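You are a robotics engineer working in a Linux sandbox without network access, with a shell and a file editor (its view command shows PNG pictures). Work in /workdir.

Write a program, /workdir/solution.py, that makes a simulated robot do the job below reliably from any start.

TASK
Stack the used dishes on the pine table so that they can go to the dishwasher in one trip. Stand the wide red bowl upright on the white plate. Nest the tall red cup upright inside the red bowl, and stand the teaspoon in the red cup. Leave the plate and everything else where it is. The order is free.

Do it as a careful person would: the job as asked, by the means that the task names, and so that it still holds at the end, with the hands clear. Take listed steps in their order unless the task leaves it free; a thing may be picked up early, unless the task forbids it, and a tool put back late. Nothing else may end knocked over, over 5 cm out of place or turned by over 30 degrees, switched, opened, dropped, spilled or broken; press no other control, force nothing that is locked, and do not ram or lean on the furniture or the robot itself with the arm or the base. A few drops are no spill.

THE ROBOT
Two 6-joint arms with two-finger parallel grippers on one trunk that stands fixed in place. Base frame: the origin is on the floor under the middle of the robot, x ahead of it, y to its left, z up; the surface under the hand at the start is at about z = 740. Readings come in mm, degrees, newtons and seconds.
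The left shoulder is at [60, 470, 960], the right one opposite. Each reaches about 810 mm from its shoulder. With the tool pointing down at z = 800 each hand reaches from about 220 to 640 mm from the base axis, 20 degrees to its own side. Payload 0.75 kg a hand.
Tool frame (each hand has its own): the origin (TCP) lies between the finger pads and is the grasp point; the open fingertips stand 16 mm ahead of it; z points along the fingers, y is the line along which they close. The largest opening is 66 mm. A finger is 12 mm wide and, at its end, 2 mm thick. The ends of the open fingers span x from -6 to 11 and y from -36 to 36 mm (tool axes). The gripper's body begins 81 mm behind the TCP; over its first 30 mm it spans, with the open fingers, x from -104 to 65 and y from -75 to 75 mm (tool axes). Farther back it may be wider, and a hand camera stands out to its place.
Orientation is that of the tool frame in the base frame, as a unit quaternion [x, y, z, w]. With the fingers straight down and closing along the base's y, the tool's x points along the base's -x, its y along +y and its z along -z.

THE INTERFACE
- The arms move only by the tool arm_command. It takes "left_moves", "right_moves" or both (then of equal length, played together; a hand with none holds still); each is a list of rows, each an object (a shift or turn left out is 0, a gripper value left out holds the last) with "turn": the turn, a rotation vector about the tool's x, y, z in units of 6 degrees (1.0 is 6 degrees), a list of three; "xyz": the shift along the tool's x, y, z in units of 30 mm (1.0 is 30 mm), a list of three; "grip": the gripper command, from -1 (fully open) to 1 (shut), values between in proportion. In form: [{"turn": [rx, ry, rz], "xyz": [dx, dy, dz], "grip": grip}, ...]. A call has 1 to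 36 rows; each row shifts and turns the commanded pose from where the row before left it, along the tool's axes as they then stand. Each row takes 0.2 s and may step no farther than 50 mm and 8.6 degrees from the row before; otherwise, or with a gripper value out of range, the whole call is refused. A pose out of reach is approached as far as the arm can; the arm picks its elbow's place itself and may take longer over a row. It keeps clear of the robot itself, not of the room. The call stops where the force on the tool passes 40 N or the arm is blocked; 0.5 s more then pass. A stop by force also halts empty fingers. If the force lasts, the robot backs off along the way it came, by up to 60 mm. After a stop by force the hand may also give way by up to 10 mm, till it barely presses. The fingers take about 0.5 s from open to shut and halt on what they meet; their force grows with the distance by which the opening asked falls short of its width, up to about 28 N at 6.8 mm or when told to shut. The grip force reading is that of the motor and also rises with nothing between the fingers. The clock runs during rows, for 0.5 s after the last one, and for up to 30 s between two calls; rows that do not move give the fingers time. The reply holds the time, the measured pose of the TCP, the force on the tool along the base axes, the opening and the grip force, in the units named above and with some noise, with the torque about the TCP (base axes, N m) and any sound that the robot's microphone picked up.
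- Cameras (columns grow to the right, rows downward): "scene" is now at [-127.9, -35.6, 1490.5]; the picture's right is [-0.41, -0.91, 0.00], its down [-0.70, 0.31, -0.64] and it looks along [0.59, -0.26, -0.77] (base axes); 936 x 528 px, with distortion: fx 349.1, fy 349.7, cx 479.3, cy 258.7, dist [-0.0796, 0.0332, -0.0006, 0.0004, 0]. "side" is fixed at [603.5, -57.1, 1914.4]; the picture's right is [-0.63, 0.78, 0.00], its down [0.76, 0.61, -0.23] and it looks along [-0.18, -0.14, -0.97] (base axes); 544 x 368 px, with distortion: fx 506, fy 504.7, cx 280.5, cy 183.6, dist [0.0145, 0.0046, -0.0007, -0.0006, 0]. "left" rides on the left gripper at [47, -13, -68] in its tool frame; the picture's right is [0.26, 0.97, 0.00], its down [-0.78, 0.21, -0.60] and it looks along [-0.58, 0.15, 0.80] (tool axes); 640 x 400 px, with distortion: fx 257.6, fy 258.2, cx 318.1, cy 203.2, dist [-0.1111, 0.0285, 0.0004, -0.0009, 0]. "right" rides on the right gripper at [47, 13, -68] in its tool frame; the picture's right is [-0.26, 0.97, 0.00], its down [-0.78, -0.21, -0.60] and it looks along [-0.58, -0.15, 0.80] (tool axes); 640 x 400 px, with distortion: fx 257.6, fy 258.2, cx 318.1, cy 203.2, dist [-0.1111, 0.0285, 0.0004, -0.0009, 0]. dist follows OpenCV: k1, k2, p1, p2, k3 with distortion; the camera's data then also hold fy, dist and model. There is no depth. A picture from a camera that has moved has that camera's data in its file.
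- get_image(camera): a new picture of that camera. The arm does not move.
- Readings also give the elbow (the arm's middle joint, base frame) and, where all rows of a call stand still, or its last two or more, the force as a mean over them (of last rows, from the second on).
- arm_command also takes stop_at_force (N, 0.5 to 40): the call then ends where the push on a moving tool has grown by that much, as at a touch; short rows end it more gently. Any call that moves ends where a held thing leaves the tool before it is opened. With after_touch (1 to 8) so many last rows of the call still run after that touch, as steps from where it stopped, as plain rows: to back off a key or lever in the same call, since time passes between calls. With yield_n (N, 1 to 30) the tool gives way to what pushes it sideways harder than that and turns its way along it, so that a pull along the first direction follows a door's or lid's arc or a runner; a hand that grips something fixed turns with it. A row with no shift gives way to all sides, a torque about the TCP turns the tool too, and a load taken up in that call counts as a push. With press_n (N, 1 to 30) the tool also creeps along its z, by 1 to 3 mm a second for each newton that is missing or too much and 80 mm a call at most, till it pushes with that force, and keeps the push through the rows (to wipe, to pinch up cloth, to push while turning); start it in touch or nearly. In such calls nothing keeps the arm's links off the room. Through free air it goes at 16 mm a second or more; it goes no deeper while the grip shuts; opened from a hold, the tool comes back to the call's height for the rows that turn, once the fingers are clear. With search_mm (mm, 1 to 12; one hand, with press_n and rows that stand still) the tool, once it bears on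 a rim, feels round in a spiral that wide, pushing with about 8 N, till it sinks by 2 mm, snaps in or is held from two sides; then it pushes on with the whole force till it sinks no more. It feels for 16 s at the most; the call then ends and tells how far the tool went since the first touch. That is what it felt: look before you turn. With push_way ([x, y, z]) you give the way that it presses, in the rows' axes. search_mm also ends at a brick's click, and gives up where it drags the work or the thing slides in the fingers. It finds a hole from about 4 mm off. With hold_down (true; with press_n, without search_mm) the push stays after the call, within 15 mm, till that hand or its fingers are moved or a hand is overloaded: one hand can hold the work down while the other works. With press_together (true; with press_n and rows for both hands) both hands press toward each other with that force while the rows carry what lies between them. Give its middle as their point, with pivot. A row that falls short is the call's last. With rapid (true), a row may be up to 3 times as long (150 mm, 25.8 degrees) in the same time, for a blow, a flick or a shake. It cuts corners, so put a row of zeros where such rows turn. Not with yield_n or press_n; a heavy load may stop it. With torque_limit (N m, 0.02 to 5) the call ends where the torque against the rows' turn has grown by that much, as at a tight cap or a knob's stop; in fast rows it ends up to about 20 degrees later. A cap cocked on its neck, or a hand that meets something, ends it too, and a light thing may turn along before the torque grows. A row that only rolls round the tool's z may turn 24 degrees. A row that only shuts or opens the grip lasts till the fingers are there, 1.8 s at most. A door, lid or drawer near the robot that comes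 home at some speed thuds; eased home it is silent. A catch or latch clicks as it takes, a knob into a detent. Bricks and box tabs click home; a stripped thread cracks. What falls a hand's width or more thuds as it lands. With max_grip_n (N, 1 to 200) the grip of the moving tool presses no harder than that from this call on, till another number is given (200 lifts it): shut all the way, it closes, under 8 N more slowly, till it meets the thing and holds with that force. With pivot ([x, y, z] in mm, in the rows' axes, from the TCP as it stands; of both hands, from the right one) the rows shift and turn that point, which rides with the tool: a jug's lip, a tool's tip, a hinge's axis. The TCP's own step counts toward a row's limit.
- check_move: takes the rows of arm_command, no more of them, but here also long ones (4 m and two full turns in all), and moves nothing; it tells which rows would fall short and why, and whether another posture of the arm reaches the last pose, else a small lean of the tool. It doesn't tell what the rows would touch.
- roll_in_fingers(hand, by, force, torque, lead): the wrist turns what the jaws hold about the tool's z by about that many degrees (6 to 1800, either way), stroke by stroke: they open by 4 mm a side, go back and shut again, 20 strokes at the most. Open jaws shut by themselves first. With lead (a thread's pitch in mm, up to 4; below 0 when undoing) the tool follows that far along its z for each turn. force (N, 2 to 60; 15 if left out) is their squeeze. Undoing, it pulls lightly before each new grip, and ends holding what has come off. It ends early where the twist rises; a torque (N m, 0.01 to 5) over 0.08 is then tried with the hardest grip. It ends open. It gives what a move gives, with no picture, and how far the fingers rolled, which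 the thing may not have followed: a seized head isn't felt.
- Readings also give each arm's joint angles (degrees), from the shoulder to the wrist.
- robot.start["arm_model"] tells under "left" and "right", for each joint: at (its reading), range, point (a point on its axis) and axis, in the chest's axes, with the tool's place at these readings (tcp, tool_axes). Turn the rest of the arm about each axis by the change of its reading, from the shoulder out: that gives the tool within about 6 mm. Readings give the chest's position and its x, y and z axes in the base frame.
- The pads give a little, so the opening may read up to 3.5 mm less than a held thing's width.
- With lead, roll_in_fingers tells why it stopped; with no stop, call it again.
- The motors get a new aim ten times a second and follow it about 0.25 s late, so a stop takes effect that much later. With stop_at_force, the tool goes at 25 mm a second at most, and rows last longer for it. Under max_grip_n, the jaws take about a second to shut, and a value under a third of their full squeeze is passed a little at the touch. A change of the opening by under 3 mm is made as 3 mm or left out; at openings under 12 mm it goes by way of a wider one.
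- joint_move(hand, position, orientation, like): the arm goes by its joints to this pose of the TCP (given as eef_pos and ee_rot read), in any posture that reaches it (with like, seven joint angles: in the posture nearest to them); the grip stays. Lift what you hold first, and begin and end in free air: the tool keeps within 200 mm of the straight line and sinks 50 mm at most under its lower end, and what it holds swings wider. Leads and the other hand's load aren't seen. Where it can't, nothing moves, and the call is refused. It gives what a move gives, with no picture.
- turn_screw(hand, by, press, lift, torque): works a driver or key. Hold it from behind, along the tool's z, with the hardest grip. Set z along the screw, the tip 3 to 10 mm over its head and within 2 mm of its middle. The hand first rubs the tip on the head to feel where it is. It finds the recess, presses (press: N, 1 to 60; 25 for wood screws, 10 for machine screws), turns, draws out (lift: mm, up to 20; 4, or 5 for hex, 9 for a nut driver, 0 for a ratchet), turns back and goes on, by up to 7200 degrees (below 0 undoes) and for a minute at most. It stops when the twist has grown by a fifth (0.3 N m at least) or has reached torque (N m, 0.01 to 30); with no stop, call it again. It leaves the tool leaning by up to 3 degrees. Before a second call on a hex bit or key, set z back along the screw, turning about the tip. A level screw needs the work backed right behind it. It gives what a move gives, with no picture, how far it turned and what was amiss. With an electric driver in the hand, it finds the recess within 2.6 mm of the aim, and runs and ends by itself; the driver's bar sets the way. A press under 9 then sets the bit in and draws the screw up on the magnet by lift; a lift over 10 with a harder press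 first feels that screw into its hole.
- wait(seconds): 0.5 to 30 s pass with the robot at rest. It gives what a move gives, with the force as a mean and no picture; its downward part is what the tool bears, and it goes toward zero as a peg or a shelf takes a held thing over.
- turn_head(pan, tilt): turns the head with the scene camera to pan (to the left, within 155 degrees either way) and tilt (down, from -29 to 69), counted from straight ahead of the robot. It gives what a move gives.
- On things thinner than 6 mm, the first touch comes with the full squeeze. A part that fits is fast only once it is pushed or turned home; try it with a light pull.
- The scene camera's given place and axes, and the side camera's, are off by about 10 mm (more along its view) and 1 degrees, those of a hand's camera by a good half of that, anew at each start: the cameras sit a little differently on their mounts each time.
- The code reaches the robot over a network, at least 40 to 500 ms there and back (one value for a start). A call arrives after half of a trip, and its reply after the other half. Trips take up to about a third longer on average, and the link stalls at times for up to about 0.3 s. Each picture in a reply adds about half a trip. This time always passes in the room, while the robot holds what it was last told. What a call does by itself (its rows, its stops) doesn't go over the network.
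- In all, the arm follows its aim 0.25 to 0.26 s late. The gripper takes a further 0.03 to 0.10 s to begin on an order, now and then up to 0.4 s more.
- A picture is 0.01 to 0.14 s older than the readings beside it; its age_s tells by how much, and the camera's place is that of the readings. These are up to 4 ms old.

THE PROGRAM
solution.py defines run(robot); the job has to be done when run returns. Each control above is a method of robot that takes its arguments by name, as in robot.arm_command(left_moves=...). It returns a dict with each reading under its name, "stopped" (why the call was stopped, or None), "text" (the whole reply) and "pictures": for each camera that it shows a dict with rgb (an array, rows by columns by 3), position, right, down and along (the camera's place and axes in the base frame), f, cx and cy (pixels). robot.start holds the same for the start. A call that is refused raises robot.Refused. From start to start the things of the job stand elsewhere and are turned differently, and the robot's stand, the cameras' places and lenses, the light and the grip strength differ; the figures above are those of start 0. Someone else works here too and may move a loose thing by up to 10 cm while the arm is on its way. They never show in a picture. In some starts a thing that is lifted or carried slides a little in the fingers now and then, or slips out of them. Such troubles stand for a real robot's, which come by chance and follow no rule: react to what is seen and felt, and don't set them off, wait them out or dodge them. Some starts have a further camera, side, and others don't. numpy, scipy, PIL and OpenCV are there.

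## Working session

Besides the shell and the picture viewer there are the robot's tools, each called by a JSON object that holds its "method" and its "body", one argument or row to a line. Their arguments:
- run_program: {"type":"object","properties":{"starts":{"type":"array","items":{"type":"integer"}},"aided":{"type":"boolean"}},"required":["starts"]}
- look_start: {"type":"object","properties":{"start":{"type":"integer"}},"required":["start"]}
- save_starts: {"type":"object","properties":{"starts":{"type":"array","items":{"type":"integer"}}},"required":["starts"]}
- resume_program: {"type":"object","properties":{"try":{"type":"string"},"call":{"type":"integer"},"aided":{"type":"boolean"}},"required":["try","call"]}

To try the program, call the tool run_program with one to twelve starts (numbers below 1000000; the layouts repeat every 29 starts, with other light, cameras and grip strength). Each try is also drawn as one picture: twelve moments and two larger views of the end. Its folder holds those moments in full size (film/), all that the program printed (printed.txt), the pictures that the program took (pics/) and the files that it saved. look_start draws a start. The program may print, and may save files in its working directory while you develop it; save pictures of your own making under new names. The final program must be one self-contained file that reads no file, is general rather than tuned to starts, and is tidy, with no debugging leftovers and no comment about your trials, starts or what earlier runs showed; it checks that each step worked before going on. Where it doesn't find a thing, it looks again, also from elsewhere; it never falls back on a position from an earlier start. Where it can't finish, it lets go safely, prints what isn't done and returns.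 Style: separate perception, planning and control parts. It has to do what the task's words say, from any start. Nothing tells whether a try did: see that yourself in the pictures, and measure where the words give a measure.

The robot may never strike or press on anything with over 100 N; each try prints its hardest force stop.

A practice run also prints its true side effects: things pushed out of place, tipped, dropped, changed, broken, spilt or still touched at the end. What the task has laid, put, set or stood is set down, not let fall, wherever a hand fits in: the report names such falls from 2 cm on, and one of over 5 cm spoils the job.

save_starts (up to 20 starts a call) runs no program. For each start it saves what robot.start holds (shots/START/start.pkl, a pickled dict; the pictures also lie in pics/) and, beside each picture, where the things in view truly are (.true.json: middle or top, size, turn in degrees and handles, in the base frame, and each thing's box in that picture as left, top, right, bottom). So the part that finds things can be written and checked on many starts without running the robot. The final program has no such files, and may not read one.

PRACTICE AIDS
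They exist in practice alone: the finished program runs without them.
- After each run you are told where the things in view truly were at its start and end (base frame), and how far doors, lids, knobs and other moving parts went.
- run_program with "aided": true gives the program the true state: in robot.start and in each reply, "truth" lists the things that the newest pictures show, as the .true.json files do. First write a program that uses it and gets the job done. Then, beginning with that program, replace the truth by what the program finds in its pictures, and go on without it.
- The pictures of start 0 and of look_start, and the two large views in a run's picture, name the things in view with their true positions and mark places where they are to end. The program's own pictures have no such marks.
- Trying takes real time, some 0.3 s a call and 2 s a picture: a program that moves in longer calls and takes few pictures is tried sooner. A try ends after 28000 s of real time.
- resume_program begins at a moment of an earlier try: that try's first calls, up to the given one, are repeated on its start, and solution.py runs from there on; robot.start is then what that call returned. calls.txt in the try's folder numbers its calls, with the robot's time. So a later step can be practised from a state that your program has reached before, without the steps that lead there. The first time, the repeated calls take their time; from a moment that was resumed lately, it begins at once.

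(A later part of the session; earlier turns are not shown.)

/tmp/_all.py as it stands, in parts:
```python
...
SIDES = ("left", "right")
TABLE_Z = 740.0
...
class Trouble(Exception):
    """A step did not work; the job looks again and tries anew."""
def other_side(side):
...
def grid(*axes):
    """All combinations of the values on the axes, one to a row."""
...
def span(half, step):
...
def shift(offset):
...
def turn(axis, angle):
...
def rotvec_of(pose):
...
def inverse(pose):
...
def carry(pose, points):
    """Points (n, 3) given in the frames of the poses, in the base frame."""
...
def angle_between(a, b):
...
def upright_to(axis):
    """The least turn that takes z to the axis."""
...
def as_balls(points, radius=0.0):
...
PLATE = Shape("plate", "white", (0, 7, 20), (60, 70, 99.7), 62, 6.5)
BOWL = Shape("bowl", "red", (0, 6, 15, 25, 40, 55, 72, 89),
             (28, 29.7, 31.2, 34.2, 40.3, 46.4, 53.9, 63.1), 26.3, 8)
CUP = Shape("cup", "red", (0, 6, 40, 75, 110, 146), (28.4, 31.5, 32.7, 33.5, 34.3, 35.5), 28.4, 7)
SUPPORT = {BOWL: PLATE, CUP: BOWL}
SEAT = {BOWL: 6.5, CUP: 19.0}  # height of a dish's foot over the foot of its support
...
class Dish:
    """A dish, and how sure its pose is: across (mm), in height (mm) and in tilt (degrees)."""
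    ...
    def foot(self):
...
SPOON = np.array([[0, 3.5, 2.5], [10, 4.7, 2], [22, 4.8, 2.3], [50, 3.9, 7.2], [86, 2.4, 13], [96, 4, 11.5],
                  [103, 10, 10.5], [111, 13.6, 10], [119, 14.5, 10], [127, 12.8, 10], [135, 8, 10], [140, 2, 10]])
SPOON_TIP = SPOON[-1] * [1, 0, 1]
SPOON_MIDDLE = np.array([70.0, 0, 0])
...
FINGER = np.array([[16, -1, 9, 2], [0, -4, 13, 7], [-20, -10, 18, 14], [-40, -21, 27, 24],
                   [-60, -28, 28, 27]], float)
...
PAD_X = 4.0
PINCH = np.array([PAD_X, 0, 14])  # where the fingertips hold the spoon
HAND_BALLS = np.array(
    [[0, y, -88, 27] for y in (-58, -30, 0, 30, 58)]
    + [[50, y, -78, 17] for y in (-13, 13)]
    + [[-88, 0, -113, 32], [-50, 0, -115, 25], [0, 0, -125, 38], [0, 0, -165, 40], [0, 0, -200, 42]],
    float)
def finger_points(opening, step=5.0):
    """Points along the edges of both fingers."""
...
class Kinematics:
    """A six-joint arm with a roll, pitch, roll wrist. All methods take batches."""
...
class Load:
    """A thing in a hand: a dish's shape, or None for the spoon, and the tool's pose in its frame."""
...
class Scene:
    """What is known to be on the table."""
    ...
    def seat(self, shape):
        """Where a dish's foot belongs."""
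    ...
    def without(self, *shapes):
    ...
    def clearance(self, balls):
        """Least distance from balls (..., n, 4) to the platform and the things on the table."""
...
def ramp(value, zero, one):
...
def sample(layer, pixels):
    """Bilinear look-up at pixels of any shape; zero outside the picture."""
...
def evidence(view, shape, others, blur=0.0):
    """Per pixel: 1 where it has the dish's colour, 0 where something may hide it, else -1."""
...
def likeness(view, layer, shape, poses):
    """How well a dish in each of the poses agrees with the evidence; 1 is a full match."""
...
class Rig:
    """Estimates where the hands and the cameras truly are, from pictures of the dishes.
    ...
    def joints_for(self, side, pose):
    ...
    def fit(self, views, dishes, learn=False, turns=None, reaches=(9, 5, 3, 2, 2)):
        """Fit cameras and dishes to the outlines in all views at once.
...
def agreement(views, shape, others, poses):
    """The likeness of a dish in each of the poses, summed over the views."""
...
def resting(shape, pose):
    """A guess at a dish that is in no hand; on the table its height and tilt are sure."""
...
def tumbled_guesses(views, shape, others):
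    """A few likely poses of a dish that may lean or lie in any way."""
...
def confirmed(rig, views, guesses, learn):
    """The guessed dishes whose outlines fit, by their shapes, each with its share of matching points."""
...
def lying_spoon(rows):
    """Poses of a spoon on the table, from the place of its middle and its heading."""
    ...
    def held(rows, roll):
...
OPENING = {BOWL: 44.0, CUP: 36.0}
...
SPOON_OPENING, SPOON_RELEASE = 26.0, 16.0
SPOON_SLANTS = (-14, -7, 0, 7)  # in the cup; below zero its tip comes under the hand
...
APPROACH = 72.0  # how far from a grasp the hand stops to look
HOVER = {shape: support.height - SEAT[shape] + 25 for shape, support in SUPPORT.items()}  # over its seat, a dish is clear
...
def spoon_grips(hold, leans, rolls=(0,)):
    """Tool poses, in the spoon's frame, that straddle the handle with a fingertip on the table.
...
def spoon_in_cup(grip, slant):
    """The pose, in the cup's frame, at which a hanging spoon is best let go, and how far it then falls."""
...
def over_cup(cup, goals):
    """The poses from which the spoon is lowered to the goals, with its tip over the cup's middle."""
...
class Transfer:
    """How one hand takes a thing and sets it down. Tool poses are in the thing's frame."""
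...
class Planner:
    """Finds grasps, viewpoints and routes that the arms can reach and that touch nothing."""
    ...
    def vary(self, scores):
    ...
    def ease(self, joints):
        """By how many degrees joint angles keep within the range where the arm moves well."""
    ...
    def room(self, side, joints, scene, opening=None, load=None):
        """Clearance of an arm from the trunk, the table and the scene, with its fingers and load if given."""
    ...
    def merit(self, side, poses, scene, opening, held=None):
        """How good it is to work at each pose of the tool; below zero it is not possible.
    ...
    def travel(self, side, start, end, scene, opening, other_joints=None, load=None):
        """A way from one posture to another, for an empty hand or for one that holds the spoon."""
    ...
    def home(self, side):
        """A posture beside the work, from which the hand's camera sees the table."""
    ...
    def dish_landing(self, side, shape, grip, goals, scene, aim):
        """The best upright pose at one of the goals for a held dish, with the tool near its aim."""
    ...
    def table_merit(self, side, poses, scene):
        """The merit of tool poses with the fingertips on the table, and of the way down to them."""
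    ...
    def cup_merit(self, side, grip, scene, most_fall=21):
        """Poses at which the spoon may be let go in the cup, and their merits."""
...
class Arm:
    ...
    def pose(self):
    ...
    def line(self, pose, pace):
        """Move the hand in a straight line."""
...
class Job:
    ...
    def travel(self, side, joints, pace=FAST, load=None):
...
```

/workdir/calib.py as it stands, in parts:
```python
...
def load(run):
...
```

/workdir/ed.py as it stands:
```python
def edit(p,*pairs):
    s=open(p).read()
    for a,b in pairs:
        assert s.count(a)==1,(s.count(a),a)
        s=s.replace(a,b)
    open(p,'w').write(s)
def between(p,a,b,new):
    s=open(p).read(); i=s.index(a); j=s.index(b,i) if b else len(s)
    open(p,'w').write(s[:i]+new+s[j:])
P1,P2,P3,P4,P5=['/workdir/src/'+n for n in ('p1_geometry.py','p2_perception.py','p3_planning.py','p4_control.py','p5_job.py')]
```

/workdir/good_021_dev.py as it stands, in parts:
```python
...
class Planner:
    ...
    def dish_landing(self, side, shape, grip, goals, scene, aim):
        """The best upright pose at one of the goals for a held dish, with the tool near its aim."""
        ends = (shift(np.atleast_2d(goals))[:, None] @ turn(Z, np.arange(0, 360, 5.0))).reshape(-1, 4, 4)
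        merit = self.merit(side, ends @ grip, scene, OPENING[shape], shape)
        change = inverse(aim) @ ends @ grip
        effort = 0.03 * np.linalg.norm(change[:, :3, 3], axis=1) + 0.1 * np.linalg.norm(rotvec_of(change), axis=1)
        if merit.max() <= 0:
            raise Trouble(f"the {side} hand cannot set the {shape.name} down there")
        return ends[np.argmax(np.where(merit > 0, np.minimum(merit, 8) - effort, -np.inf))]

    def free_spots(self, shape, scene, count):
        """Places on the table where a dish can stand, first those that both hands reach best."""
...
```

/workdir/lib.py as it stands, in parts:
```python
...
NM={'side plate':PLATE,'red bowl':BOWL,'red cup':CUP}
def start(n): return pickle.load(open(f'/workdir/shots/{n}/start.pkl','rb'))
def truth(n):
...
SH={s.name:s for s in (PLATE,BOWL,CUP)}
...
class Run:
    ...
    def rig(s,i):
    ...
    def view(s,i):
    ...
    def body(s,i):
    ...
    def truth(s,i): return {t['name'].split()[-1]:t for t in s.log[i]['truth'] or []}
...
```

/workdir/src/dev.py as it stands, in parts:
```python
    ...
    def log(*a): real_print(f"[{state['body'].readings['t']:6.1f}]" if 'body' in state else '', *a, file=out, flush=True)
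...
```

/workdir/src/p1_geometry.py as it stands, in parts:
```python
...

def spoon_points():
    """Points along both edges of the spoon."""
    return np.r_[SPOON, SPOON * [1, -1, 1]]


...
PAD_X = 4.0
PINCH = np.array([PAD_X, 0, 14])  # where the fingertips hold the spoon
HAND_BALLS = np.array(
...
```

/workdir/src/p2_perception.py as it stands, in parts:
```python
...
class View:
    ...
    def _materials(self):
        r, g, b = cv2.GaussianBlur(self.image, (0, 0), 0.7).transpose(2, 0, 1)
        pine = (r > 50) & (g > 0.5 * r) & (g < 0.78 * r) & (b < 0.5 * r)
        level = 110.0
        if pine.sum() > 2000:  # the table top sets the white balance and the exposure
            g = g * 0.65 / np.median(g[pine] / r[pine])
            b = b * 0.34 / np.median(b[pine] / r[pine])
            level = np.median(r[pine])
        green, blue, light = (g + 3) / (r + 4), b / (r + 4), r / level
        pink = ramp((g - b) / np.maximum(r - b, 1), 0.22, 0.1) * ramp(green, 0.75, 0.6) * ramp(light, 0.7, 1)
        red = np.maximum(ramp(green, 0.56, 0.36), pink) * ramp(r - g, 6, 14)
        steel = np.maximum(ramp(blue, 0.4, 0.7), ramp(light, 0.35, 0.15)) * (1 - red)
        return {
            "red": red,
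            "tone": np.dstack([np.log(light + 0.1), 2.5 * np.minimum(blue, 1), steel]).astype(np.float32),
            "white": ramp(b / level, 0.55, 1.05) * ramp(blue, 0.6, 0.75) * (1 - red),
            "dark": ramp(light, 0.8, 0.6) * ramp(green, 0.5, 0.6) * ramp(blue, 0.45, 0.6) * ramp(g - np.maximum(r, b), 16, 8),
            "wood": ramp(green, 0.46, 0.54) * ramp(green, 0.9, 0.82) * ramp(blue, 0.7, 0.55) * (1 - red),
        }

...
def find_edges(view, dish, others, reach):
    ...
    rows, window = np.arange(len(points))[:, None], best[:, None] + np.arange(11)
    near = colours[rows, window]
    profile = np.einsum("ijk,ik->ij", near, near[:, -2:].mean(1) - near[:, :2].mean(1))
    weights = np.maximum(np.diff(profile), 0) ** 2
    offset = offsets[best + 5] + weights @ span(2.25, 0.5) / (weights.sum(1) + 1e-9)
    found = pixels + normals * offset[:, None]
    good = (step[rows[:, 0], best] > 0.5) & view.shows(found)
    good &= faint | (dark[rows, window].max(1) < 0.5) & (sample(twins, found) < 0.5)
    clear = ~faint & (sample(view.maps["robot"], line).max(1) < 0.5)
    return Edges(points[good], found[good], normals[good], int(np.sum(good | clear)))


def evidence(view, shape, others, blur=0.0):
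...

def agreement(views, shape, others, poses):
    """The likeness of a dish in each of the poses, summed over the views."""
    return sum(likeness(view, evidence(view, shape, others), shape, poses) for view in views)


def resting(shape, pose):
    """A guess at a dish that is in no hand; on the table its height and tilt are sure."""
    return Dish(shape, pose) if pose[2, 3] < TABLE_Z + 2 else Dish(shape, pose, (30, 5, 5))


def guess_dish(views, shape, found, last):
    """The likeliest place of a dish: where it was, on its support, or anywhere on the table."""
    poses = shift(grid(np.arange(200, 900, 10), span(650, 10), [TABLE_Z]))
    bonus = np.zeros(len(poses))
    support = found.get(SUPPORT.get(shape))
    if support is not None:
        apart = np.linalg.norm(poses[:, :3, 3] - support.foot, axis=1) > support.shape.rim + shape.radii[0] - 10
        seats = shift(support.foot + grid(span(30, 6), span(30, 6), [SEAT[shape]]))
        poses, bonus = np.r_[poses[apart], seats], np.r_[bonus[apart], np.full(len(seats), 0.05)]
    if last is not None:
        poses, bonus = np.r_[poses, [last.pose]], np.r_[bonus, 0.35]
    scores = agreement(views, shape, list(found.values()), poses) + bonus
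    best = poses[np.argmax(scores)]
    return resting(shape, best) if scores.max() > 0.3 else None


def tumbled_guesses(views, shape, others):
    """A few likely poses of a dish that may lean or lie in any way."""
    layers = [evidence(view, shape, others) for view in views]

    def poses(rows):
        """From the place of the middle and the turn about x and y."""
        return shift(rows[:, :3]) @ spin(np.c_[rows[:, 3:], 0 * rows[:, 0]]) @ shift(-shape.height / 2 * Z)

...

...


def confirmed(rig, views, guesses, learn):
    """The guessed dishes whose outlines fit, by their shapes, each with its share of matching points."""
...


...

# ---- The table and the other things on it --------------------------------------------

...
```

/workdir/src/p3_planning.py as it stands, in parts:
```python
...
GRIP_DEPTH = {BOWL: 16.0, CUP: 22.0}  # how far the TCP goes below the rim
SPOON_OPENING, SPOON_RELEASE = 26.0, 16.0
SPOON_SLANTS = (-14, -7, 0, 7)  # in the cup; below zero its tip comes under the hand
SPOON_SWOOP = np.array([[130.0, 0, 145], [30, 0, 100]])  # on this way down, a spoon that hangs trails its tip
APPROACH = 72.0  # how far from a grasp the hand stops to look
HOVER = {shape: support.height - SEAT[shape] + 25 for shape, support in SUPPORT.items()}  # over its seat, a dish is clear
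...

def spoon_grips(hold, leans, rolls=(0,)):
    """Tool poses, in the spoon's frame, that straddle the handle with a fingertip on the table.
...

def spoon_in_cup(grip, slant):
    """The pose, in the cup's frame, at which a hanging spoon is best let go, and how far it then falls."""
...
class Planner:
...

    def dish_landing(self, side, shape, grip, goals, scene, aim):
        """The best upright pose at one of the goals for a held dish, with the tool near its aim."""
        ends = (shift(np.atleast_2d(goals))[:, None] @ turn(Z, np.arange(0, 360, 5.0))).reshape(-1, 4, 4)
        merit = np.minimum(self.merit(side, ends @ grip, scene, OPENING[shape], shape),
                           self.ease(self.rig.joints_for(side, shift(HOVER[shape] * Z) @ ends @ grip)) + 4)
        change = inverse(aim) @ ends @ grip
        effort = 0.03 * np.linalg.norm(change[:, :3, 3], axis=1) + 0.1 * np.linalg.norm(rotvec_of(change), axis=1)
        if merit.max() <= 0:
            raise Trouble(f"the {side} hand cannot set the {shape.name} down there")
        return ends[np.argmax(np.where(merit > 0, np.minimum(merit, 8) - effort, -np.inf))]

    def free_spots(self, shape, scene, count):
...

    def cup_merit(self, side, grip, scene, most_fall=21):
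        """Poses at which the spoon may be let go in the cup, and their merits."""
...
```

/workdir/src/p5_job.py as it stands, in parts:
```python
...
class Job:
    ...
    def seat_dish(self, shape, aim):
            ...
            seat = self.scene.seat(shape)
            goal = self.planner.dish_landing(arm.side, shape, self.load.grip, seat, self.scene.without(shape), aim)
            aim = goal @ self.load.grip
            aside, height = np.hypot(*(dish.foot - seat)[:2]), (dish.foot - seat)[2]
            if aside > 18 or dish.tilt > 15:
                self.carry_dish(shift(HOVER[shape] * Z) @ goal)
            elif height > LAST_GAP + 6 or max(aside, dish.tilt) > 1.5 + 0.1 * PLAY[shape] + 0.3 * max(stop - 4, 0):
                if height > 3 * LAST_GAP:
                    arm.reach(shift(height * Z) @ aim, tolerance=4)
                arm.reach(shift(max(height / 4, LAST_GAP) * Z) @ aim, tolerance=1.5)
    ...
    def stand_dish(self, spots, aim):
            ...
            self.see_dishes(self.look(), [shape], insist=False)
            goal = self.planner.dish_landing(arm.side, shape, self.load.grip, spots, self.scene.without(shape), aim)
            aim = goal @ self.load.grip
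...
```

```bash
cd /workdir && cp -r src src_bak_023
python3 - <<'E'
from ed import *
edit(P2,
('"white": ramp(b / level, 0.55, 1.05) * ramp(blue, 0.6, 0.75) * (1 - red),','"white": ramp(b / level, 0.55, 0.95) * ramp(blue, 0.55, 0.68) * (1 - red),'),
('''    clear = ~faint & (sample(view.maps["robot"], line).max(1) < 0.5)
''','''    clear = ~faint & (sample(view.maps["robot"], line).max(1) < 0.5)
    if dish.shape is PLATE:  # its edge does not show against glare or a pale floor
        clear &= member[:, -1] < 0.3
'''))
between(P2,'def resting(','def tumbled_guesses','''def resting(shape, pose):
    """A guess at a dish that is in no hand; on the table its height and tilt are sure."""
    if pose[2, 3] < TABLE_Z + 3 and angle_between(pose[:3, 2], Z) < 4:
        return Dish(shape, shift([*pose[:2, 3], TABLE_Z]))
    return Dish(shape, pose, (30, 5, 5))


def guess_dish(views, shape, found):
    """The likeliest place of an upright dish by its colour: on its support, or anywhere on the table."""
    poses = shift(grid(np.arange(200, 900, 10), span(650, 10), [TABLE_Z]))
    bonus = np.zeros(len(poses))
    support = found.get(SUPPORT.get(shape))
    if support is not None:
        apart = np.linalg.norm(poses[:, :3, 3] - support.foot, axis=1) > support.shape.rim + shape.radii[0] - 10
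        seats = shift(support.foot + grid(span(30, 6), span(30, 6), [SEAT[shape]]))
        poses, bonus = np.r_[poses[apart], seats], np.r_[bonus[apart], np.full(len(seats), 0.05)]
    scores = bonus + sum(likeness(view, evidence(view, shape, found.values()), shape, poses) for view in views)
    return resting(shape, poses[np.argmax(scores)]) if scores.max() > 0.3 else None


''')
between(P2,'def agreement(','def resting(','')
between(P2,'def confirmed(','# ---- The table and the other','''def confirmed(rig, views, guesses, learn=False):
    """The guessed dishes whose outlines fit, and by how many points the matches outweigh the misses."""
    fitted, counts = rig.fit(views, list(guesses), learn) if guesses else ([], [])
    good = [(dish, 3 * matched - expected) for dish, (matched, expected) in zip(fitted, counts)
            if matched > max(0.6 * expected, 15)]
    return {dish.shape: dish for dish, _ in good}, {dish.shape: weight for dish, weight in good}


def find_dishes(rig, views, last, held=None, needed=()):
    """The dishes that the views show, given where they were and which one is in a hand.

    Each is tried where it should be, then where its colour points, and if it is needed in any other pose.
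    """
    expected = {shape: resting(shape, dish.pose) for shape, dish in last.items()}
    if held:
        expected[held.shape] = held
    found, _ = confirmed(rig, views, expected.values(), True)

    guesses = {held.shape: held, **found} if held else dict(found)
    for shape in (PLATE, BOWL, CUP):
        guess = guesses.get(shape) or guess_dish(views, shape, guesses)
        if guess is not None:
            guesses[shape] = guess
    if len(guesses) > len(found):
        found.update(confirmed(rig, views, guesses.values(), not found)[0])

    for shape in [shape for shape in (BOWL, CUP) if shape in needed and shape not in found]:
        others = list(found.values())
        options = tumbled_guesses(views, shape, others) + [expected[shape]] * (shape in expected)
        fits = [confirmed(rig, views, others + [option]) for option in options]
        dishes, _ = max(fits, key=lambda fit: fit[1].get(shape, 0), default=({}, {}))
        if shape in dishes:
            found[shape] = dishes[shape]
    return {shape: dish if held and shape is held.shape else replace(dish, pose=shift(dish.foot) @ upright_to(dish.pose[:3, 2]))
            for shape, dish in found.items()}


''')
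edit(P2,('[expected[shape]] * (shape in expected)','([expected[shape]] if shape in expected else [])'),
('''            guesses[shape] = guess
    if len(guesses) > len(found):
        found.update(confirmed(rig, views, guesses.values(), not found)[0])''','''            guesses[shape] = guess
    if len(guesses) > len(found):
        unmoved = [expected[shape] if shape in found else guess for shape, guess in guesses.items()]
        found.update(confirmed(rig, views, unmoved, not found)[0])'''))
edit(P3,('''        merit = np.minimum(self.merit(side, ends @ grip, scene, OPENING[shape], shape),
                           self.ease(self.rig.joints_for(side, shift(HOVER[shape] * Z) @ ends @ grip)) + 4)
        change = inverse(aim) @ ends @ grip
        effort = 0.03 * np.linalg.norm(change[:, :3, 3], axis=1) + 0.1 * np.linalg.norm(rotvec_of(change), axis=1)
        if merit.max() <= 0:
            raise Trouble(f"the {side} hand cannot set the {shape.name} down there")
        return ends[np.argmax(np.where(merit > 0, np.minimum(merit, 8) - effort, -np.inf))]
''','''        merit = self.merit(side, ends @ grip, scene, OPENING[shape], shape)
        above = self.ease(self.rig.joints_for(side, shift(HOVER[shape] * Z) @ ends @ grip))
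        change = inverse(aim) @ ends @ grip
        effort = 0.03 * np.linalg.norm(change[:, :3, 3], axis=1) + 0.1 * np.linalg.norm(rotvec_of(change), axis=1)
        if merit.max() <= 0:
            raise Trouble(f"the {side} hand cannot set the {shape.name} down there")
        return ends[np.argmax(np.where(merit > 0, np.minimum(merit, 8) + np.clip(above, -25, 0) - effort, -np.inf))]
'''))
E
python3 - <<'E'
from lib import *
r=Run('023_start107')
for i in (44,47,66):
    if 'dishes' not in r.log[i]: continue
    b=r.body(i); arm=b.arms['right']; P=Planner(b.rig); sc=Scene({SH[n]:Dish(SH[n],T) for n,T in r.log[i]['dishes']}); 
    if CUP not in sc.dishes or BOWL not in sc.dishes: continue
    grip=inverse(sc.dishes[CUP].pose)@arm.pose
    g=P.dish_landing('right',CUP,grip,sc.seat(CUP),sc.without(CUP),arm.pose)
    print(i,sc.dishes[CUP].foot,arm.joints,b.rig.joints_for('right',g@grip),b.rig.joints_for('right',shift(95*Z)@g@grip))
E
sed -n '/move_dish cup/,/move_spoon/p' runs/023_start107/out.txt | grep -vE "pace10" | cut -c1-200 | head -50
```

```text
44 [371.4  44.6 798.8] [ 59.6  41.4  53.8   6.   71.6 140. ] [ 59.9  42.3  58.4   5.4  66.4 141.6] [ 59.9  41.3  42.1   5.   83.7 143.5]
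47 [369.   49.2 781. ] [ 60.   41.3  57.2   5.3  68.5 141.9] [ 59.7  47.2  48.7   5.2  75.8 126.8] [ 59.7  50.9  23.4   5.1  97.3 129. ]
66 [ 334.6 -114.4  760.4] [ 52.5  13.3 109.4   9.5  43.9 130.7] [ 59.8  47.1  49.6   5.7  73.4 135.9] [ 59.8  49.5  26.8   5.5  93.7 138.2]
[  92.7] move_dish cup
[  92.7] watch
[  96.5]       l pace36 at [ 356.5  240.1 1002.6] off [-0.5  4.7  4. ] 1.1deg F [2.7, -0.1, 6.2] w 65.9
[  96.5] take_dish cup
[ 101.8]       r pace36 at [ 457.7 -138.8  948.3] off [-0.4 -2.7  9.1] 0.8deg F [-13.8, -10.5, -1.7] w 65.9
[ 101.8]    fit ['s34', 'r35'] L  | plate [368.4  47.3 740.2] t0.4 88/97 | bowl [370.4  44.2 746.2] t0.4 161/181 | cup [ 494.  -131.2  740.5] t0.0 248/267
[ 103.7]    right grip 36.0 -> 35.9 0.1 [ 458.2 -138.6  948.1] F [-8.1, -6.6, 0.4]
[ 108.2]    fit ['s36', 'r37'] L  | plate [368.1  47.1 740.1] t0.4 85/89 | bowl [369.5  44.2 747. ] t0.4 140/150 | cup [ 494.  -131.2  740.6] t0.0 230/240
[ 110.1]    right grip 0 -> 4.8 29.5 [ 459.7 -134.1  867.6] F [1.3, 0.4, 6.1]
[ 113.0] seat_dish cup
[ 113.0]    fit ['s38', 'l39', 'r40'] L  | cup [ 492.1 -128.9  761.1] t1.9 331/351 | plate [368.3  46.5 740.2] t0.4 136/141 | bowl [370.7  43.3 746.4] t0.2 263/283
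[ 113.0] carry_dish
[ 118.3]       r pace20 at [ 342.3   40.5 1011.3] off [ 2.  -1.4 24.6] 2.6deg F [4.3, 5.7, 7.4] w 4.4
[ 118.3]    fit ['s41', 'l42', 'r43'] L  | cup [376.1  46.4 886.6] t2.6 258/263 | plate [368.5  46.7 740.2] t0.4 154/159 | bowl [370.5  43.9 746.6] t0.3 279/306
[ 128.6]    fit ['s44', 'l45', 'r46'] L  | cup [371.4  44.6 798.8] t0.6 292/295 | plate [368.2  46.9 740.2] t0.4 142/148 | bowl [369.8  40.7 746.6] t0.1 238/260
[ 134.8]    fit ['s47', 'l48', 'r49'] L  | cup [369.   49.2 781. ] t3.9 295/299 | plate [368.2  46.  740.3] t0.4 129/136 | bowl [371.9  50.3 746.5] t0.5 220/242
[ 134.8] TROUBLE the right hand cannot set the cup down there
[ 134.8] PRINT Trying again: the right hand cannot set the cup down there
[ 134.8] withdraw
[ 134.8] put_aside
[ 138.1]       l pace36 at [ 318.6  426.2 1085.6] off [-0.3 -2.2 -7.5] 1.3deg F [2.2, -1.1, -7.9] w 65.9
[ 138.1] stand_dish
[ 138.1]    fit ['s50', 'l51', 'r52'] L  | cup [369.   49.8 781.3] t4.0 279/284 | plate [368.1  46.2 740.3] t0.5 151/156 | bowl [371.3  50.5 747. ] t0.6 219/242
[ 138.1] carry_dish
[ 143.6]       r pace20 at [ 299.7 -117.2  908.2] off [ 1.4  4.  10.8] 1.3deg F [1.4, 1.7, 5.5] w 3.6
[ 145.1]    fit ['s53', 'l54', 'r55'] L  | cup [ 330.4 -118.5  770.8] t0.2 314/318 | plate [368.1  46.1 740.3] t0.5 123/127 | bowl [371.9  50.8 746.7] t0.3 254/270
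[ 147.5] set_dish_down
[ 149.6]    touch [ 299.5 -120.4  868.4] [0.6, 3.3, 9.2] tips 852.4
[ 149.6]    fit ['s56', 'l57', 'r58'] L  | cup [ 332.9 -117.7  740.9] t0.7 289/294 | plate [368.1  46.2 740.4] t0.5 120/124 | bowl [372.   50.7 746.6] t0.4 242/263
[ 149.6] release_dish
[ 151.7]    right grip 36.0 -> 35.7 0.0 [ 299.  -120.7  867.2] F [-0.8, -0.8, 4.7]
[ 161.1]       r pace36 at [ 317.4 -435.3 1096.5] off [ 1.3 -2.6  3. ] 0.9deg F [12.0, 0.5, 5.1] w 35.7
[ 162.8]    right grip 66.0 -> 65.7 0.0 [ 316.4 -433.2 1092.2] F [6.2, -1.6, 4.6]
[ 162.8] survey
[ 162.8] other_views
[ 162.8]    fit ['s59', 'l60', 'r61'] L  | plate [368.6  45.7 740.5] t0.5 166/173 | bowl [372.6  49.8 747. ] t0.5 333/345 | cup [ 334.3 -118.   740.9] t0.6 372/381
[ 162.8] move_dish cup
[ 162.8] watch
[ 166.3]       l pace36 at [ 358.9  244.1 1003.4] off [-0.7  2.1  4.5] 0.9deg F [1.2, 1.0, 5.9] w 65.9
[ 166.3] take_dish cup
[ 171.8]       r pace36 at [ 295.4 -128.5  940.9] off [-1.3 -5.2  1.4] 0.3deg F [-5.8, -10.1, 0.2] w 65.7
[ 171.8]    fit ['s62', 'r63'] L  | plate [368.5  46.5 740.6] t0.5 75/79 | bowl [372.1  51.4 746.6] t0.3 134/147 | cup [ 333.5 -117.2  740.9] t0.5 227/228
[ 173.7]    right grip 36.0 -> 35.7 0.1 [ 294.7 -127.8  940.9] F [-4.8, -5.8, 0.4]
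[ 178.2]    fit ['s64', 'r65'] L  | plate [368.5  46.2 740.6] t0.5 72/76 | bowl [372.1  51.2 746.7] t0.2 132/147 | cup [ 333.6 -117.6  741. ] t0.5 203/220
[ 183.2]    right grip 0 -> 4.6 28.9 [ 299.7 -122.4  865.8] F [1.6, 1.5, 0.8]
[ 184.9] seat_dish cup
[ 184.9]    fit ['s66', 'l67', 'r68'] L  | cup [ 334.6 -114.4  760.4] t3.9 313/316 | plate [368.3  45.5 740.6] t0.6 112/118 | bowl [372.3  50.2 746.6] t0.2 255/272
[ 184.9] TROUBLE the right hand cannot set the cup down there
[ 184.9] PRINT Trying again: the right hand cannot set the cup down there
[ 184.9] withdraw
```

```bash
cd /workdir && python3 - <<'E'
from ed import *
edit(P3,('''    def dish_landing(self, side, shape, grip, goals, scene, aim):
        """The best upright pose at one of the goals for a held dish, with the tool near its aim."""
''','''    def dish_landing(self, load, goals, scene, aim, lift):
        """The best upright pose at one of the goals for a held dish that comes from lift above, with the tool near its aim."""
        side, shape, grip, scene = load.side, load.shape, load.grip, scene.without(load.shape)
'''),('shift(HOVER[shape] * Z) @ ends @ grip))\n        change','shift(lift * Z) @ ends @ grip))\n        change'))
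edit(P5,('''            goal = self.planner.dish_landing(arm.side, shape, self.load.grip, seat, self.scene.without(shape), aim)
            aim = goal @ self.load.grip
            aside, height = np.hypot(*(dish.foot - seat)[:2]), (dish.foot - seat)[2]
            if aside > 18 or dish.tilt > 15:
''','''            aside, height = np.hypot(*(dish.foot - seat)[:2]), (dish.foot - seat)[2]
            far = aside > 18 or dish.tilt > 15
            goal = self.planner.dish_landing(self.load, seat, self.scene, aim, HOVER[shape] if far else 0)
            aim = goal @ self.load.grip
            if far:
'''),
('goal = self.planner.dish_landing(arm.side, shape, self.load.grip, spots, self.scene.without(shape), aim)','goal = self.planner.dish_landing(self.load, spots, self.scene, aim, height)'))

edit(P1,('PINCH = np.array([PAD_X, 0, 14])  # where the fingertips hold the spoon','PINCH = np.array([PAD_X, 0, 4])  # where the pads hold the spoon'))
edit(P3,('SPOON_OPENING, SPOON_RELEASE = 26.0, 16.0','SPOON_OPENING, HANDOVER_OPENING, SPOON_RELEASE = 26.0, 40.0, 16.0'),
('SPOON_SLANTS = (-14, -7, 0, 7)','SPOON_SLANTS = (-12, -6, 0, 6)'))
between(P3,'def spoon_grips(','def spoon_in_cup(','''def neck_grips(hold, leans, rolls):
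    """Tool poses, in the spoon's frame, that straddle its neck with a fingertip on the table.

    The pads meet at hold from the handle's end; the tool leans along the handle and rolls round it.
    """
    flip, lean, roll = grid([0, 180], leans, rolls).T
    tool = shift(spoon_axis(hold)) @ turn(X, roll) @ turn(Y, 180 - lean) @ turn(Z, flip) @ shift([-PAD_X, 0, -FINGER[0, 0]])
    lowest = carry(tool, finger_points(SPOON_OPENING))[..., 2].min(1)
    tool = turn(X, roll) @ shift((lowest / -np.cos(np.radians(roll)))[:, None] * Z) @ turn(X, -roll) @ tool
    return shift((hold - carry(tool, PINCH[None])[:, 0, :1]) * X) @ tool


def handle_grips(hold, leans):
    """Tool poses, in the spoon's frame, that take the handle by its faces from behind its end."""
    flip, lean = grid([-90, 90], leans).T
    return shift(spoon_axis(hold)) @ turn(Z, lean) @ turn(Y, 90) @ turn(Z, flip) @ shift(-PINCH)


# Only the arched neck can be taken well from the table, and only a grip on the handle reaches into the cup.
NECK_GRIPS = neck_grips(76.0, span(45, 7.5), span(24, 8))
HANDLE_GRIPS = handle_grips(21.0, span(60, 20))


def hands_gap(giving, taking):
    """The least distance between two hands at these tool poses."""
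    def balls(tool):
        hand = np.r_[HAND_BALLS, as_balls(finger_points(HANDOVER_OPENING, 12))]
        return carry(tool, hand[:, :3]), hand[:, 3]

    (a, a_radii), (b, b_radii) = balls(giving), balls(taking)
    return (np.linalg.norm(a[:, None] - b[..., None, :, :], axis=-1) - a_radii[:, None] - b_radii).min((-1, -2))


''')
edit(P1,('''def spoon_points():''','''def spoon_axis(x):
    """Points on the spoon's middle line."""
    return np.stack([x, 0 * x, np.interp(x, SPOON[:, 0], SPOON[:, 2])], -1)


def spoon_points():'''))
E
python3 - <<'E'
from lib import *
for g in HANDLE_GRIPS:
    print(f'{angle_between(g[:3,2],X):.0f}',[float(spoon_in_cup(g,s)[1]) for s in (-12,-6,0,6,12)])
ng=neck_grips(76.,span(45,15),[0])
for g in ng: print(carry(g,PINCH[None])[0],g[:3,0].round(1),hands_gap(g,HANDLE_GRIPS).round())
E
```

```text
60 [22.0, 24.0, 28.0, 32.0, 36.0]
40 [8.0, 12.0, 16.0, 22.0, 30.0]
20 [8.0, 8.0, 8.0, 14.0, 26.0]
0 [18.0, 8.0, 8.0, 8.0, 22.0]
20 [8.0, 8.0, 8.0, 14.0, 26.0]
40 [8.0, 10.0, 16.0, 22.0, 30.0]
60 [22.0, 24.0, 28.0, 32.0, 36.0]
60 [22.0, 24.0, 28.0, 32.0, 36.0]
40 [8.0, 10.0, 16.0, 22.0, 30.0]
20 [8.0, 8.0, 8.0, 14.0, 26.0]
0 [18.0, 8.0, 8.0, 8.0, 22.0]
20 [8.0, 8.0, 8.0, 14.0, 26.0]
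40 [8.0, 12.0, 16.0, 22.0, 30.0]
60 [22.0, 24.0, 28.0, 32.0, 36.0]
[76.  0. 12.] [-0.7  0.   0.7] [38. 38. 38. 38. 38. 38. 38. 38. 38. 38. 38. 38. 38. 38.]
[76.   0.  12.9] [-0.9  0.   0.5] [40. 40. 40. 39. 40. 40. 40. 40. 40. 40. 39. 40. 40. 40.]
[76.   0.  12.9] [-1.   0.   0.3] [39. 39. 40. 39. 40. 39. 39. 39. 39. 40. 39. 40. 39. 39.]
[76.  0. 12.] [-1.  0. -0.] [35. 35. 35. 35. 35. 35. 35. 35. 35. 35. 35. 35. 35. 35.]
[76.   0.  12.9] [-1.   0.  -0.3] [23. 28. 28. 28. 28. 28. 24. 24. 28. 28. 28. 28. 28. 23.]
[76.   0.  12.9] [-0.9  0.  -0.5] [5. 7. 8. 5. 8. 8. 6. 6. 8. 8. 5. 8. 7. 5.]
[76.  0. 12.] [-0.7  0.  -0.7] [-7. -9. -7. -9. -8. -8. -8. -8. -8. -8. -9. -7. -9. -7.]
[76.  0. 12.] [ 0.7  0.  -0.7] [38. 38. 38. 38. 38. 38. 38. 38. 38. 38. 38. 38. 38. 38.]
[76.   0.  12.9] [ 0.9  0.  -0.5] [40. 40. 41. 40. 41. 40. 40. 40. 40. 41. 40. 41. 40. 40.]
[76.   0.  12.9] [ 1.   0.  -0.3] [40. 39. 40. 39. 40. 39. 40. 40. 39. 40. 39. 40. 39. 40.]
[76.  0. 12.] [1. 0. 0.] [34. 35. 32. 29. 31. 35. 35. 35. 35. 31. 29. 32. 35. 34.]
[76.   0.  12.9] [1.  0.  0.3] [20. 16. -0. -9. -4. 12. 21. 21. 12. -4. -9. -0. 16. 20.]
[76.   0.  12.9] [0.9 0.  0.5] [  8.   4. -23. -46. -30.  -2.   8.   8.  -2. -30. -46. -23.   4.   8.]
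[76.  0. 12.] [0.7 0.  0.7] [-14. -26. -28. -54. -31.  -7. -10. -10.  -7. -31. -54. -28. -26. -14.]
```

```bash
cd /workdir && python3 - <<'E'
from ed import *
between(P3,'    def cup_merit(',None,'''    def cup_merit(self, side, grip, scene, most_fall=17):
        """Poses at which the spoon may be let go in the cup, and their merits."""
        cup = scene.dishes[CUP]
        insides, falls = map(np.array, zip(*(spoon_in_cup(grip, slant) for slant in SPOON_SLANTS)))
        goals = cup.pose @ turn(Z, np.arange(0, 360, 15.0))[:, None] @ insides
        merit = np.min([self.merit(side, poses @ grip, scene, SPOON_RELEASE, CUP)
                        for poses in (goals, shift(60 * Z) @ goals, over_cup(cup, goals))], 0)
        taste = -0.7 * falls - 0.3 * np.abs(SPOON_SLANTS)
        return goals.reshape(-1, 4, 4), np.where((merit > 0) & (falls < most_fall), np.minimum(merit, 20) + taste, -99).ravel()

    def insertions(self, side, scene):
        """The handle grips with which a hand can stand the spoon in the cup, as (grip, best goal, merit)."""
        options = [(grip, *self.cup_merit(side, grip, scene)) for grip in HANDLE_GRIPS]
        return [(grip, goals[np.argmax(merits)], merits.max()) for grip, goals, merits in options if merits.max() > -99]

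    def swing(self, side, start, ends):
        """How far the joints turn in all from one pose of the tool to each of the others."""
        return np.nan_to_num(np.abs(self.rig.joints_for(side, ends) - self.rig.joints_for(side, start)).sum(-1))

    def spoon_route(self, load, start, end, scene):
        return self.travel(load.side, *self.rig.joints_for(load.side, np.array([start, end]) @ load.grip),
                           scene, SPOON_RELEASE, load=load)

    def handover(self, load, start, insertions, scene):
        """Where, low over the bare table, and how the other hand best takes over a spoon that is held by its neck."""
        giver, taker = load.side, other_side(load.side)
        spots = scene.spots[scene.clearance(as_balls(scene.spots[:, None] + 20 * Z)) > 100]
        spots = spots[np.argsort(np.linalg.norm(spots[:, :2] - [430, 0], axis=1))[:60:3]]
        height, heading, pitch, roll = grid([110, 170], np.arange(0, 360, 30), [0, 25, 50], span(45, 45)).T
        poses = shift(spots[:, None] + height[:, None] * Z) @ turn(Z, heading) @ turn(Y, pitch) @ turn(X, roll) @ shift(-SPOON_MIDDLE)
        taste = np.tile(-0.02 * height + 0.05 * pitch - 0.05 * np.abs(roll), len(spots))

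        def comfort(side, tools):
            """How well an arm reaches the tool poses, and the poses from which it comes."""
            joints = self.rig.joints_for(side, tools[:, None] @ shift(np.outer([0, -APPROACH], Z)))
            comfort = np.minimum(self.ease(joints).min(1), 22)
            comfort[comfort > 0] = np.minimum(comfort[comfort > 0], self.room(side, joints[comfort > 0], scene).min(1) - 25)
            return comfort

        poses = poses.reshape(-1, 4, 4)
        giving = comfort(giver, poses @ load.grip)
        poses, taste = poses[giving > 5], (taste + giving - 0.02 * self.swing(giver, start @ load.grip, poses @ load.grip))[giving > 5]
        options = []
        for grip, goal, merit in insertions:
            gap = hands_gap(load.grip, grip)
            if gap > 18 and len(poses):
                taking = comfort(taker, poses @ grip)
                scores = self.vary(taste + taking + merit + 0.3 * gap - 0.02 * self.swing(taker, goal @ grip, poses @ grip))
                scores[taking < 5] = -np.inf
                options += [(scores[k], grip, goal, poses[k]) for k in np.argsort(-scores)[:4] if taking[k] > 5]
        for score, grip, goal, pose in sorted(options, key=lambda option: -option[0])[:20]:
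            standoff = grip @ shift(-APPROACH * Z)
            ways = (self.spoon_route(load, start, pose, scene),
                    self.travel(taker, self.home(taker), self.rig.joints_for(taker, pose @ standoff), scene,
                                HANDOVER_OPENING, self.rig.joints_for(giver, pose @ load.grip)),
                    self.spoon_route(Load(taker, None, grip), pose, over_cup(scene.dishes[CUP], goal), scene))
            if all(way is not None for way in ways):
                return pose, Transfer(taker, grip, standoff, goal, np.r_[ways[2], [self.rig.joints_for(taker, goal @ grip)]], score)
        return None, None

    def picks(self, side, scene, grips=NECK_GRIPS):
        """The few best ways for a hand to take the spoon from the table, as (merit, grip)."""
        merits = self.table_merit(side, scene.spoon @ grips, scene)
        taste = -0.6 * np.abs(90 - angle_between(grips[:, :3, 1], Z)) - 0.1 * angle_between(grips[:, :3, 2], -Z)
        scores = np.where(merits > 0, np.minimum(merits, 15) + self.vary(taste), -np.inf)
        return [(scores[k], grips[k]) for k in np.argsort(-scores)[:4] if merits[k] > 0]

    def spoon_pickup(self, scene, insertions):
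        """The best way for a hand to take the spoon from the table and offer it to the other one."""
        best = None
        for side in SIDES:
            for merit, grip in self.picks(side, scene, OFFERING_GRIPS) if insertions[other_side(side)] else []:
                pose, onward = self.handover(Load(side, None, grip), scene.spoon, insertions[other_side(side)], scene)
                if onward is not None and (best is None or merit + onward.merit > best.merit):
                    best = Transfer(side, grip, shift(45 * Z) @ grip, pose, None, merit + onward.merit)
        return best

    def spoon_relocation(self, scene, insertions):
        """A way to lay the spoon elsewhere, so that a hand can then take it and offer it to the other one."""
        goals = lying_spoon(np.concatenate([np.c_[scene.spots[:, :2], np.full(len(scene.spots), heading)]
                                            for heading in range(0, 360, 20)]))
        goals = goals[scene.clearance(as_balls(carry(goals, spoon_points()))) > 35]
        onward = np.full(len(goals), -99.0)
        for side, grip in product(SIDES, neck_grips(NECK, [-15, 0], [0])):
            if insertions[other_side(side)]:
                onward = np.maximum(onward, np.minimum(self.table_merit(side, goals @ grip, scene), 18))
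        goals, onward = goals[onward > 8], onward[onward > 8]
        options = []
        for side in SIDES:
            for merit, grip in self.picks(side, scene):
                merits = self.table_merit(side, goals @ grip, scene)
                scores = merit + np.minimum(merits, 15) + onward - 0.02 * self.swing(side, scene.spoon @ grip, goals @ grip)
                options += [(scores[k], side, grip, goals[k]) for k in np.argsort(-scores)[:5] if merits[k] > 0]
        for score, side, grip, goal in sorted(options, key=lambda option: -option[0])[:20]:
            if self.spoon_route(Load(side, None, grip), scene.spoon, shift(45 * Z) @ goal, scene) is not None:
                return Transfer(side, grip, shift(45 * Z) @ grip, goal, None, score)
        return None

    def _nearest(self, load, goals, merits, start):
        """The best of the goals for a spoon that is already in the hand, if any will do."""
        scores = np.where(merits > -99, merits - 0.4 * self.swing(load.side, start, goals @ load.grip), -np.inf)
        return goals[np.argmax(scores)] if merits.max(initial=-99) > -99 else None

    def cup_landing(self, load, scene, start):
        return self._nearest(load, *self.cup_merit(load.side, load.grip, scene, most_fall=33), start)

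    def table_landing(self, load, scene, start):
        """A pose in which a held spoon, or a fingertip, rests on the bare table, with the spoon as low as can be."""
        heading, pitch, roll = grid(np.arange(0, 360, 30), np.arange(0, 46, 15), [0, 90, 270]).T
        turns = turn(Z, heading) @ turn(Y, pitch) @ turn(X, roll) @ shift(-SPOON_MIDDLE)
        lowest = carry(turns, np.r_[spoon_points(), carry(load.grip, finger_points(SPOON_OPENING))])[..., 2].min(1)
        spots = scene.spots[scene.clearance(as_balls(scene.spots[:, None] + 20 * Z)) > 100][::3]
        goals = (shift(spots[:, None] - lowest[:, None] * Z) @ turns).reshape(-1, 4, 4)
        merits = self.table_merit(load.side, goals @ load.grip, scene)
        return self._nearest(load, goals, np.where(merits > 0, 3000 + merits + 20 * np.tile(lowest, len(spots)), -99), start)
''')
edit(P3,('''NECK_GRIPS = neck_grips(76.0, span(45, 7.5), span(24, 8))
HANDLE_GRIPS = handle_grips(21.0, span(60, 20))
''','''NECK, HANDLE = 76.0, 21.0
NECK_GRIPS = neck_grips(NECK, span(45, 7.5), span(24, 8))
OFFERING_GRIPS = neck_grips(NECK, np.arange(-45, 16, 7.5), span(24, 8))  # these leave the handle free
HANDLE_GRIPS = handle_grips(HANDLE, span(40, 20))
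'''),('SPOON_SWOOP = np.array([[130.0, 0, 145], [30, 0, 100]])  # on this way down, a spoon that hangs trails its tip\n',''))
E
cat > t30.py <<'E'
from lib import *
for st in range(int(sys.argv[1]),29,2):
    s=start(st); tr=truth(st)
    rig=Rig({k:Kinematics(s['arm_model'][k],np.array(s['chest position'])) for k in SIDES}); P=Planner(rig)
    t=tr['teaspoon']; t0=time.time()
    sc=Scene({sh:Dish(sh,shift([*tr[n]['centre'][:2],740])) for n,sh in NM.items()},lying_spoon([*t['centre'][:2],t['yaw']]),None,grid(np.arange(330,620,40),np.arange(-360,220,40),[740]))
    for sh in (BOWL,CUP): sc.dishes[sh]=Dish(sh,shift(sc.seat(sh)))
    out=f"{st:2d} pl{sc.dishes[PLATE].foot[:2].round()} sp{np.round(t['centre'][:2])} {t['yaw']:5.0f}"
    ins={k:P.insertions(k,sc) for k in SIDES}; out+=f" ins{[round(max([x[2] for x in ins[k]],default=-99)) for k in SIDES]}"
    p=P.spoon_pickup(sc,ins)
    if not p:
        q=P.spoon_relocation(sc,ins)
        if q: sc.spoon=q.goal; out+=f' reloc {q.side[0]} {carry(q.goal,SPOON_MIDDLE[None])[0,:2]}'; p=P.spoon_pickup(sc,ins)
    if p:
        t1=time.time(); pose,o=P.handover(Load(p.side,None,p.grip),sc.spoon,ins[other_side(p.side)],sc)
        out+=f' | {p.side[0]} m{p.merit:4.1f} lean{angle_between(-p.grip[:3,2],Z):3.0f} at{carry(pose,SPOON_MIDDLE[None])[0]} x{pose[:3,0]} beta{angle_between(o.grip[:3,2],X):.0f} gap{hands_gap(p.grip,o.grip):.0f} fall{carry(o.goal,SPOON_TIP[None])[0,2]-7-sc.dishes[CUP].foot[2]:3.0f} {time.time()-t1:.1f}s'
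    else: out+=' | NONE'
    print(out,f'{time.time()-t0:.1f}s',flush=True)
E
(python3 t30.py 0 > /tmp/a0 2>&1 & python3 t30.py 1 > /tmp/a1 2>&1; wait); sort -n /tmp/a0 /tmp/a1
```

```text
 0 pl[ 333. -312.] sp[269. -46.]  -169 ins[-99, 14] | l m64.9 lean  8 at[370.   0. 910.] x[ 0.3  0.6 -0.8] beta20 gap32 fall  8 0.2s 1.4s
 1 pl[328.  75.] sp[297. 295.]    36 ins[14, 9] | l m68.5 lean  8 at[530.   0. 910.] x[-0.3  0.6 -0.8] beta40 gap32 fall 16 0.1s 1.3s
 2 pl[ 320. -115.] sp[277.  72.]    88 ins[1, 14] | l m68.5 lean 11 at[370. 120. 850.] x[ 0.3  0.6 -0.8] beta20 gap38 fall  8 0.1s 1.6s
 3 pl[287.   4.] sp[319. 227.]   -10 ins[14, 14] | l m77.2 lean  7 at[490.   0. 910.] x[ 0.   0.6 -0.8] beta20 gap38 fall  8 0.1s 1.3s
 4 pl[ 331. -159.] sp[325. 164.]   133 ins[-99, 14] | l m76.1 lean  7 at[330.  80. 850.] x[ 0.3  0.6 -0.8] beta20 gap38 fall  8 0.1s 1.0s
 5 pl[ 317. -145.] sp[484. 187.]    12 ins[-11, 14] | l m79.1 lean  0 at[370. 120. 850.] x[ 0.3  0.6 -0.8] beta20 gap35 fall  8 0.2s 1.3s
 6 pl[ 288. -202.] sp[276. 181.]  -159 ins[-99, 14] | l m72.2 lean 15 at[330.  80. 850.] x[ 0.3  0.6 -0.8] beta20 gap28 fall  8 0.2s 1.1s
 7 pl[ 330. -145.] sp[320. 210.]   -62 ins[-99, 14] | l m77.9 lean  7 at[330. 120. 850.] x[ 0.3  0.6 -0.8] beta20 gap38 fall  8 0.1s 1.1s
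 8 pl[361. -16.] sp[349. 278.]    18 ins[11, 14] | l m68.9 lean  7 at[370. 200. 910.] x[ 0.5  0.8 -0.4] beta20 gap38 fall  8 0.1s 1.0s
 9 pl[ 323. -171.] sp[310.  73.]  -143 ins[-99, 14] | l m74.6 lean  8 at[330.  80. 850.] x[ 0.3  0.6 -0.8] beta20 gap32 fall  8 0.1s 1.1s
10 pl[292. -60.] sp[376. 142.]    -9 ins[11, 14] | l m77.5 lean  0 at[370. 160. 910.] x[ 0.   0.6 -0.8] beta20 gap35 fall  8 0.1s 1.1s
11 pl[287.   3.] sp[377. 226.]  -179 ins[14, 14] | l m75.0 lean  7 at[490.   0. 910.] x[ 0.   0.6 -0.8] beta20 gap38 fall  8 0.1s 1.0s
12 pl[ 324. -283.] sp[484.  59.]   106 ins[-99, 14] | l m75.4 lean 30 at[330.   0. 910.] x[ 0.3  0.6 -0.8] beta20 gap41 fall  8 0.1s 1.2s
13 pl[473.   6.] sp[588. 218.]   -54 ins[9, 6] | l m55.8 lean 15 at[330. 160. 850.] x[ 0.   0.6 -0.8] beta40 gap28 fall 16 0.1s 0.9s
14 pl[321.  52.] sp[391. 343.]   -81 ins[14, 11] | l m65.4 lean  0 at[530. -40. 910.] x[-0.3  0.6 -0.8] beta40 gap35 fall 10 0.1s 1.1s
15 pl[ 335. -316.] sp[477.  43.]   148 ins[-99, 14] | l m72.8 lean 23 at[370.   0. 850.] x[ 0.   0.9 -0.4] beta20 gap41 fall  8 0.1s 1.2s
16 pl[390.  18.] sp[424. 257.]   -79 ins[11, 11] | l m59.2 lean  7 at[570. -80. 910.] x[-0.3  0.6 -0.8] beta40 gap37 fall 10 0.1s 1.1s
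17 pl[ 324. -196.] sp[312.  53.]  -135 ins[-99, 14] | l m76.5 lean  0 at[330.  40. 850.] x[ 0.3  0.6 -0.8] beta20 gap35 fall  8 0.1s 1.2s
18 pl[ 321. -305.] sp[363.  46.]    42 ins[-99, 14] | l m78.5 lean  7 at[370.   0. 910.] x[ 0.3  0.6 -0.8] beta20 gap38 fall  8 0.2s 1.4s
19 pl[ 326. -108.] sp[305. 106.]    33 ins[3, 14] | l m77.6 lean  7 at[490.  40. 910.] x[ 0.   0.6 -0.8] beta20 gap38 fall  8 0.1s 1.4s
20 pl[370.  48.] sp[294. 286.]   110 ins[14, 9] | l m60.2 lean  0 at[570. -40. 910.] x[-0.3  0.6 -0.8] beta40 gap35 fall 16 0.1s 1.1s
21 pl[308. -82.] sp[372. 199.]   109 ins[9, 14] | l m77.7 lean  0 at[330. 120. 850.] x[ 0.3  0.6 -0.8] beta20 gap35 fall  8 0.2s 1.4s
22 pl[333. -64.] sp[337. 155.]   123 ins[9, 14] | l m76.1 lean  7 at[370. 160. 910.] x[ 0.   0.6 -0.8] beta20 gap38 fall  8 0.1s 1.2s
23 pl[328.  15.] sp[385. 245.]  -103 ins[14, 11] | l m65.0 lean  0 at[570.   0. 910.] x[-0.3  0.6 -0.8] beta40 gap35 fall 10 0.1s 1.1s
24 pl[ 330. -209.] sp[349.  47.]   -88 ins[-99, 14] | l m77.0 lean  0 at[370.   0. 910.] x[ 0.3  0.6 -0.8] beta20 gap35 fall  8 0.2s 1.4s
25 pl[ 312. -131.] sp[322.  79.]    89 ins[-6, 14] | l m77.2 lean  7 at[330. 120. 850.] x[ 0.3  0.6 -0.8] beta20 gap38 fall  8 0.1s 1.8s
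26 pl[429. -20.] sp[670. 214.]    95 ins[9, 11] | l m43.2 lean 27 at[330. 160. 910.] x[-0.5  0.8 -0.4] beta40 gap38 fall 10 0.1s 1.0s
27 pl[ 309. -184.] sp[353.  57.]    59 ins[-99, 14] | l m78.3 lean  7 at[330.  40. 850.] x[ 0.3  0.6 -0.8] beta20 gap38 fall  8 0.2s 1.2s
28 pl[312.  38.] sp[272. 359.]   -88 ins[14, 11] | l m58.2 lean 18 at[530.   0. 910.] x[ 0.   0.6 -0.8] beta20 gap37 fall 14 0.1s 1.1s
```

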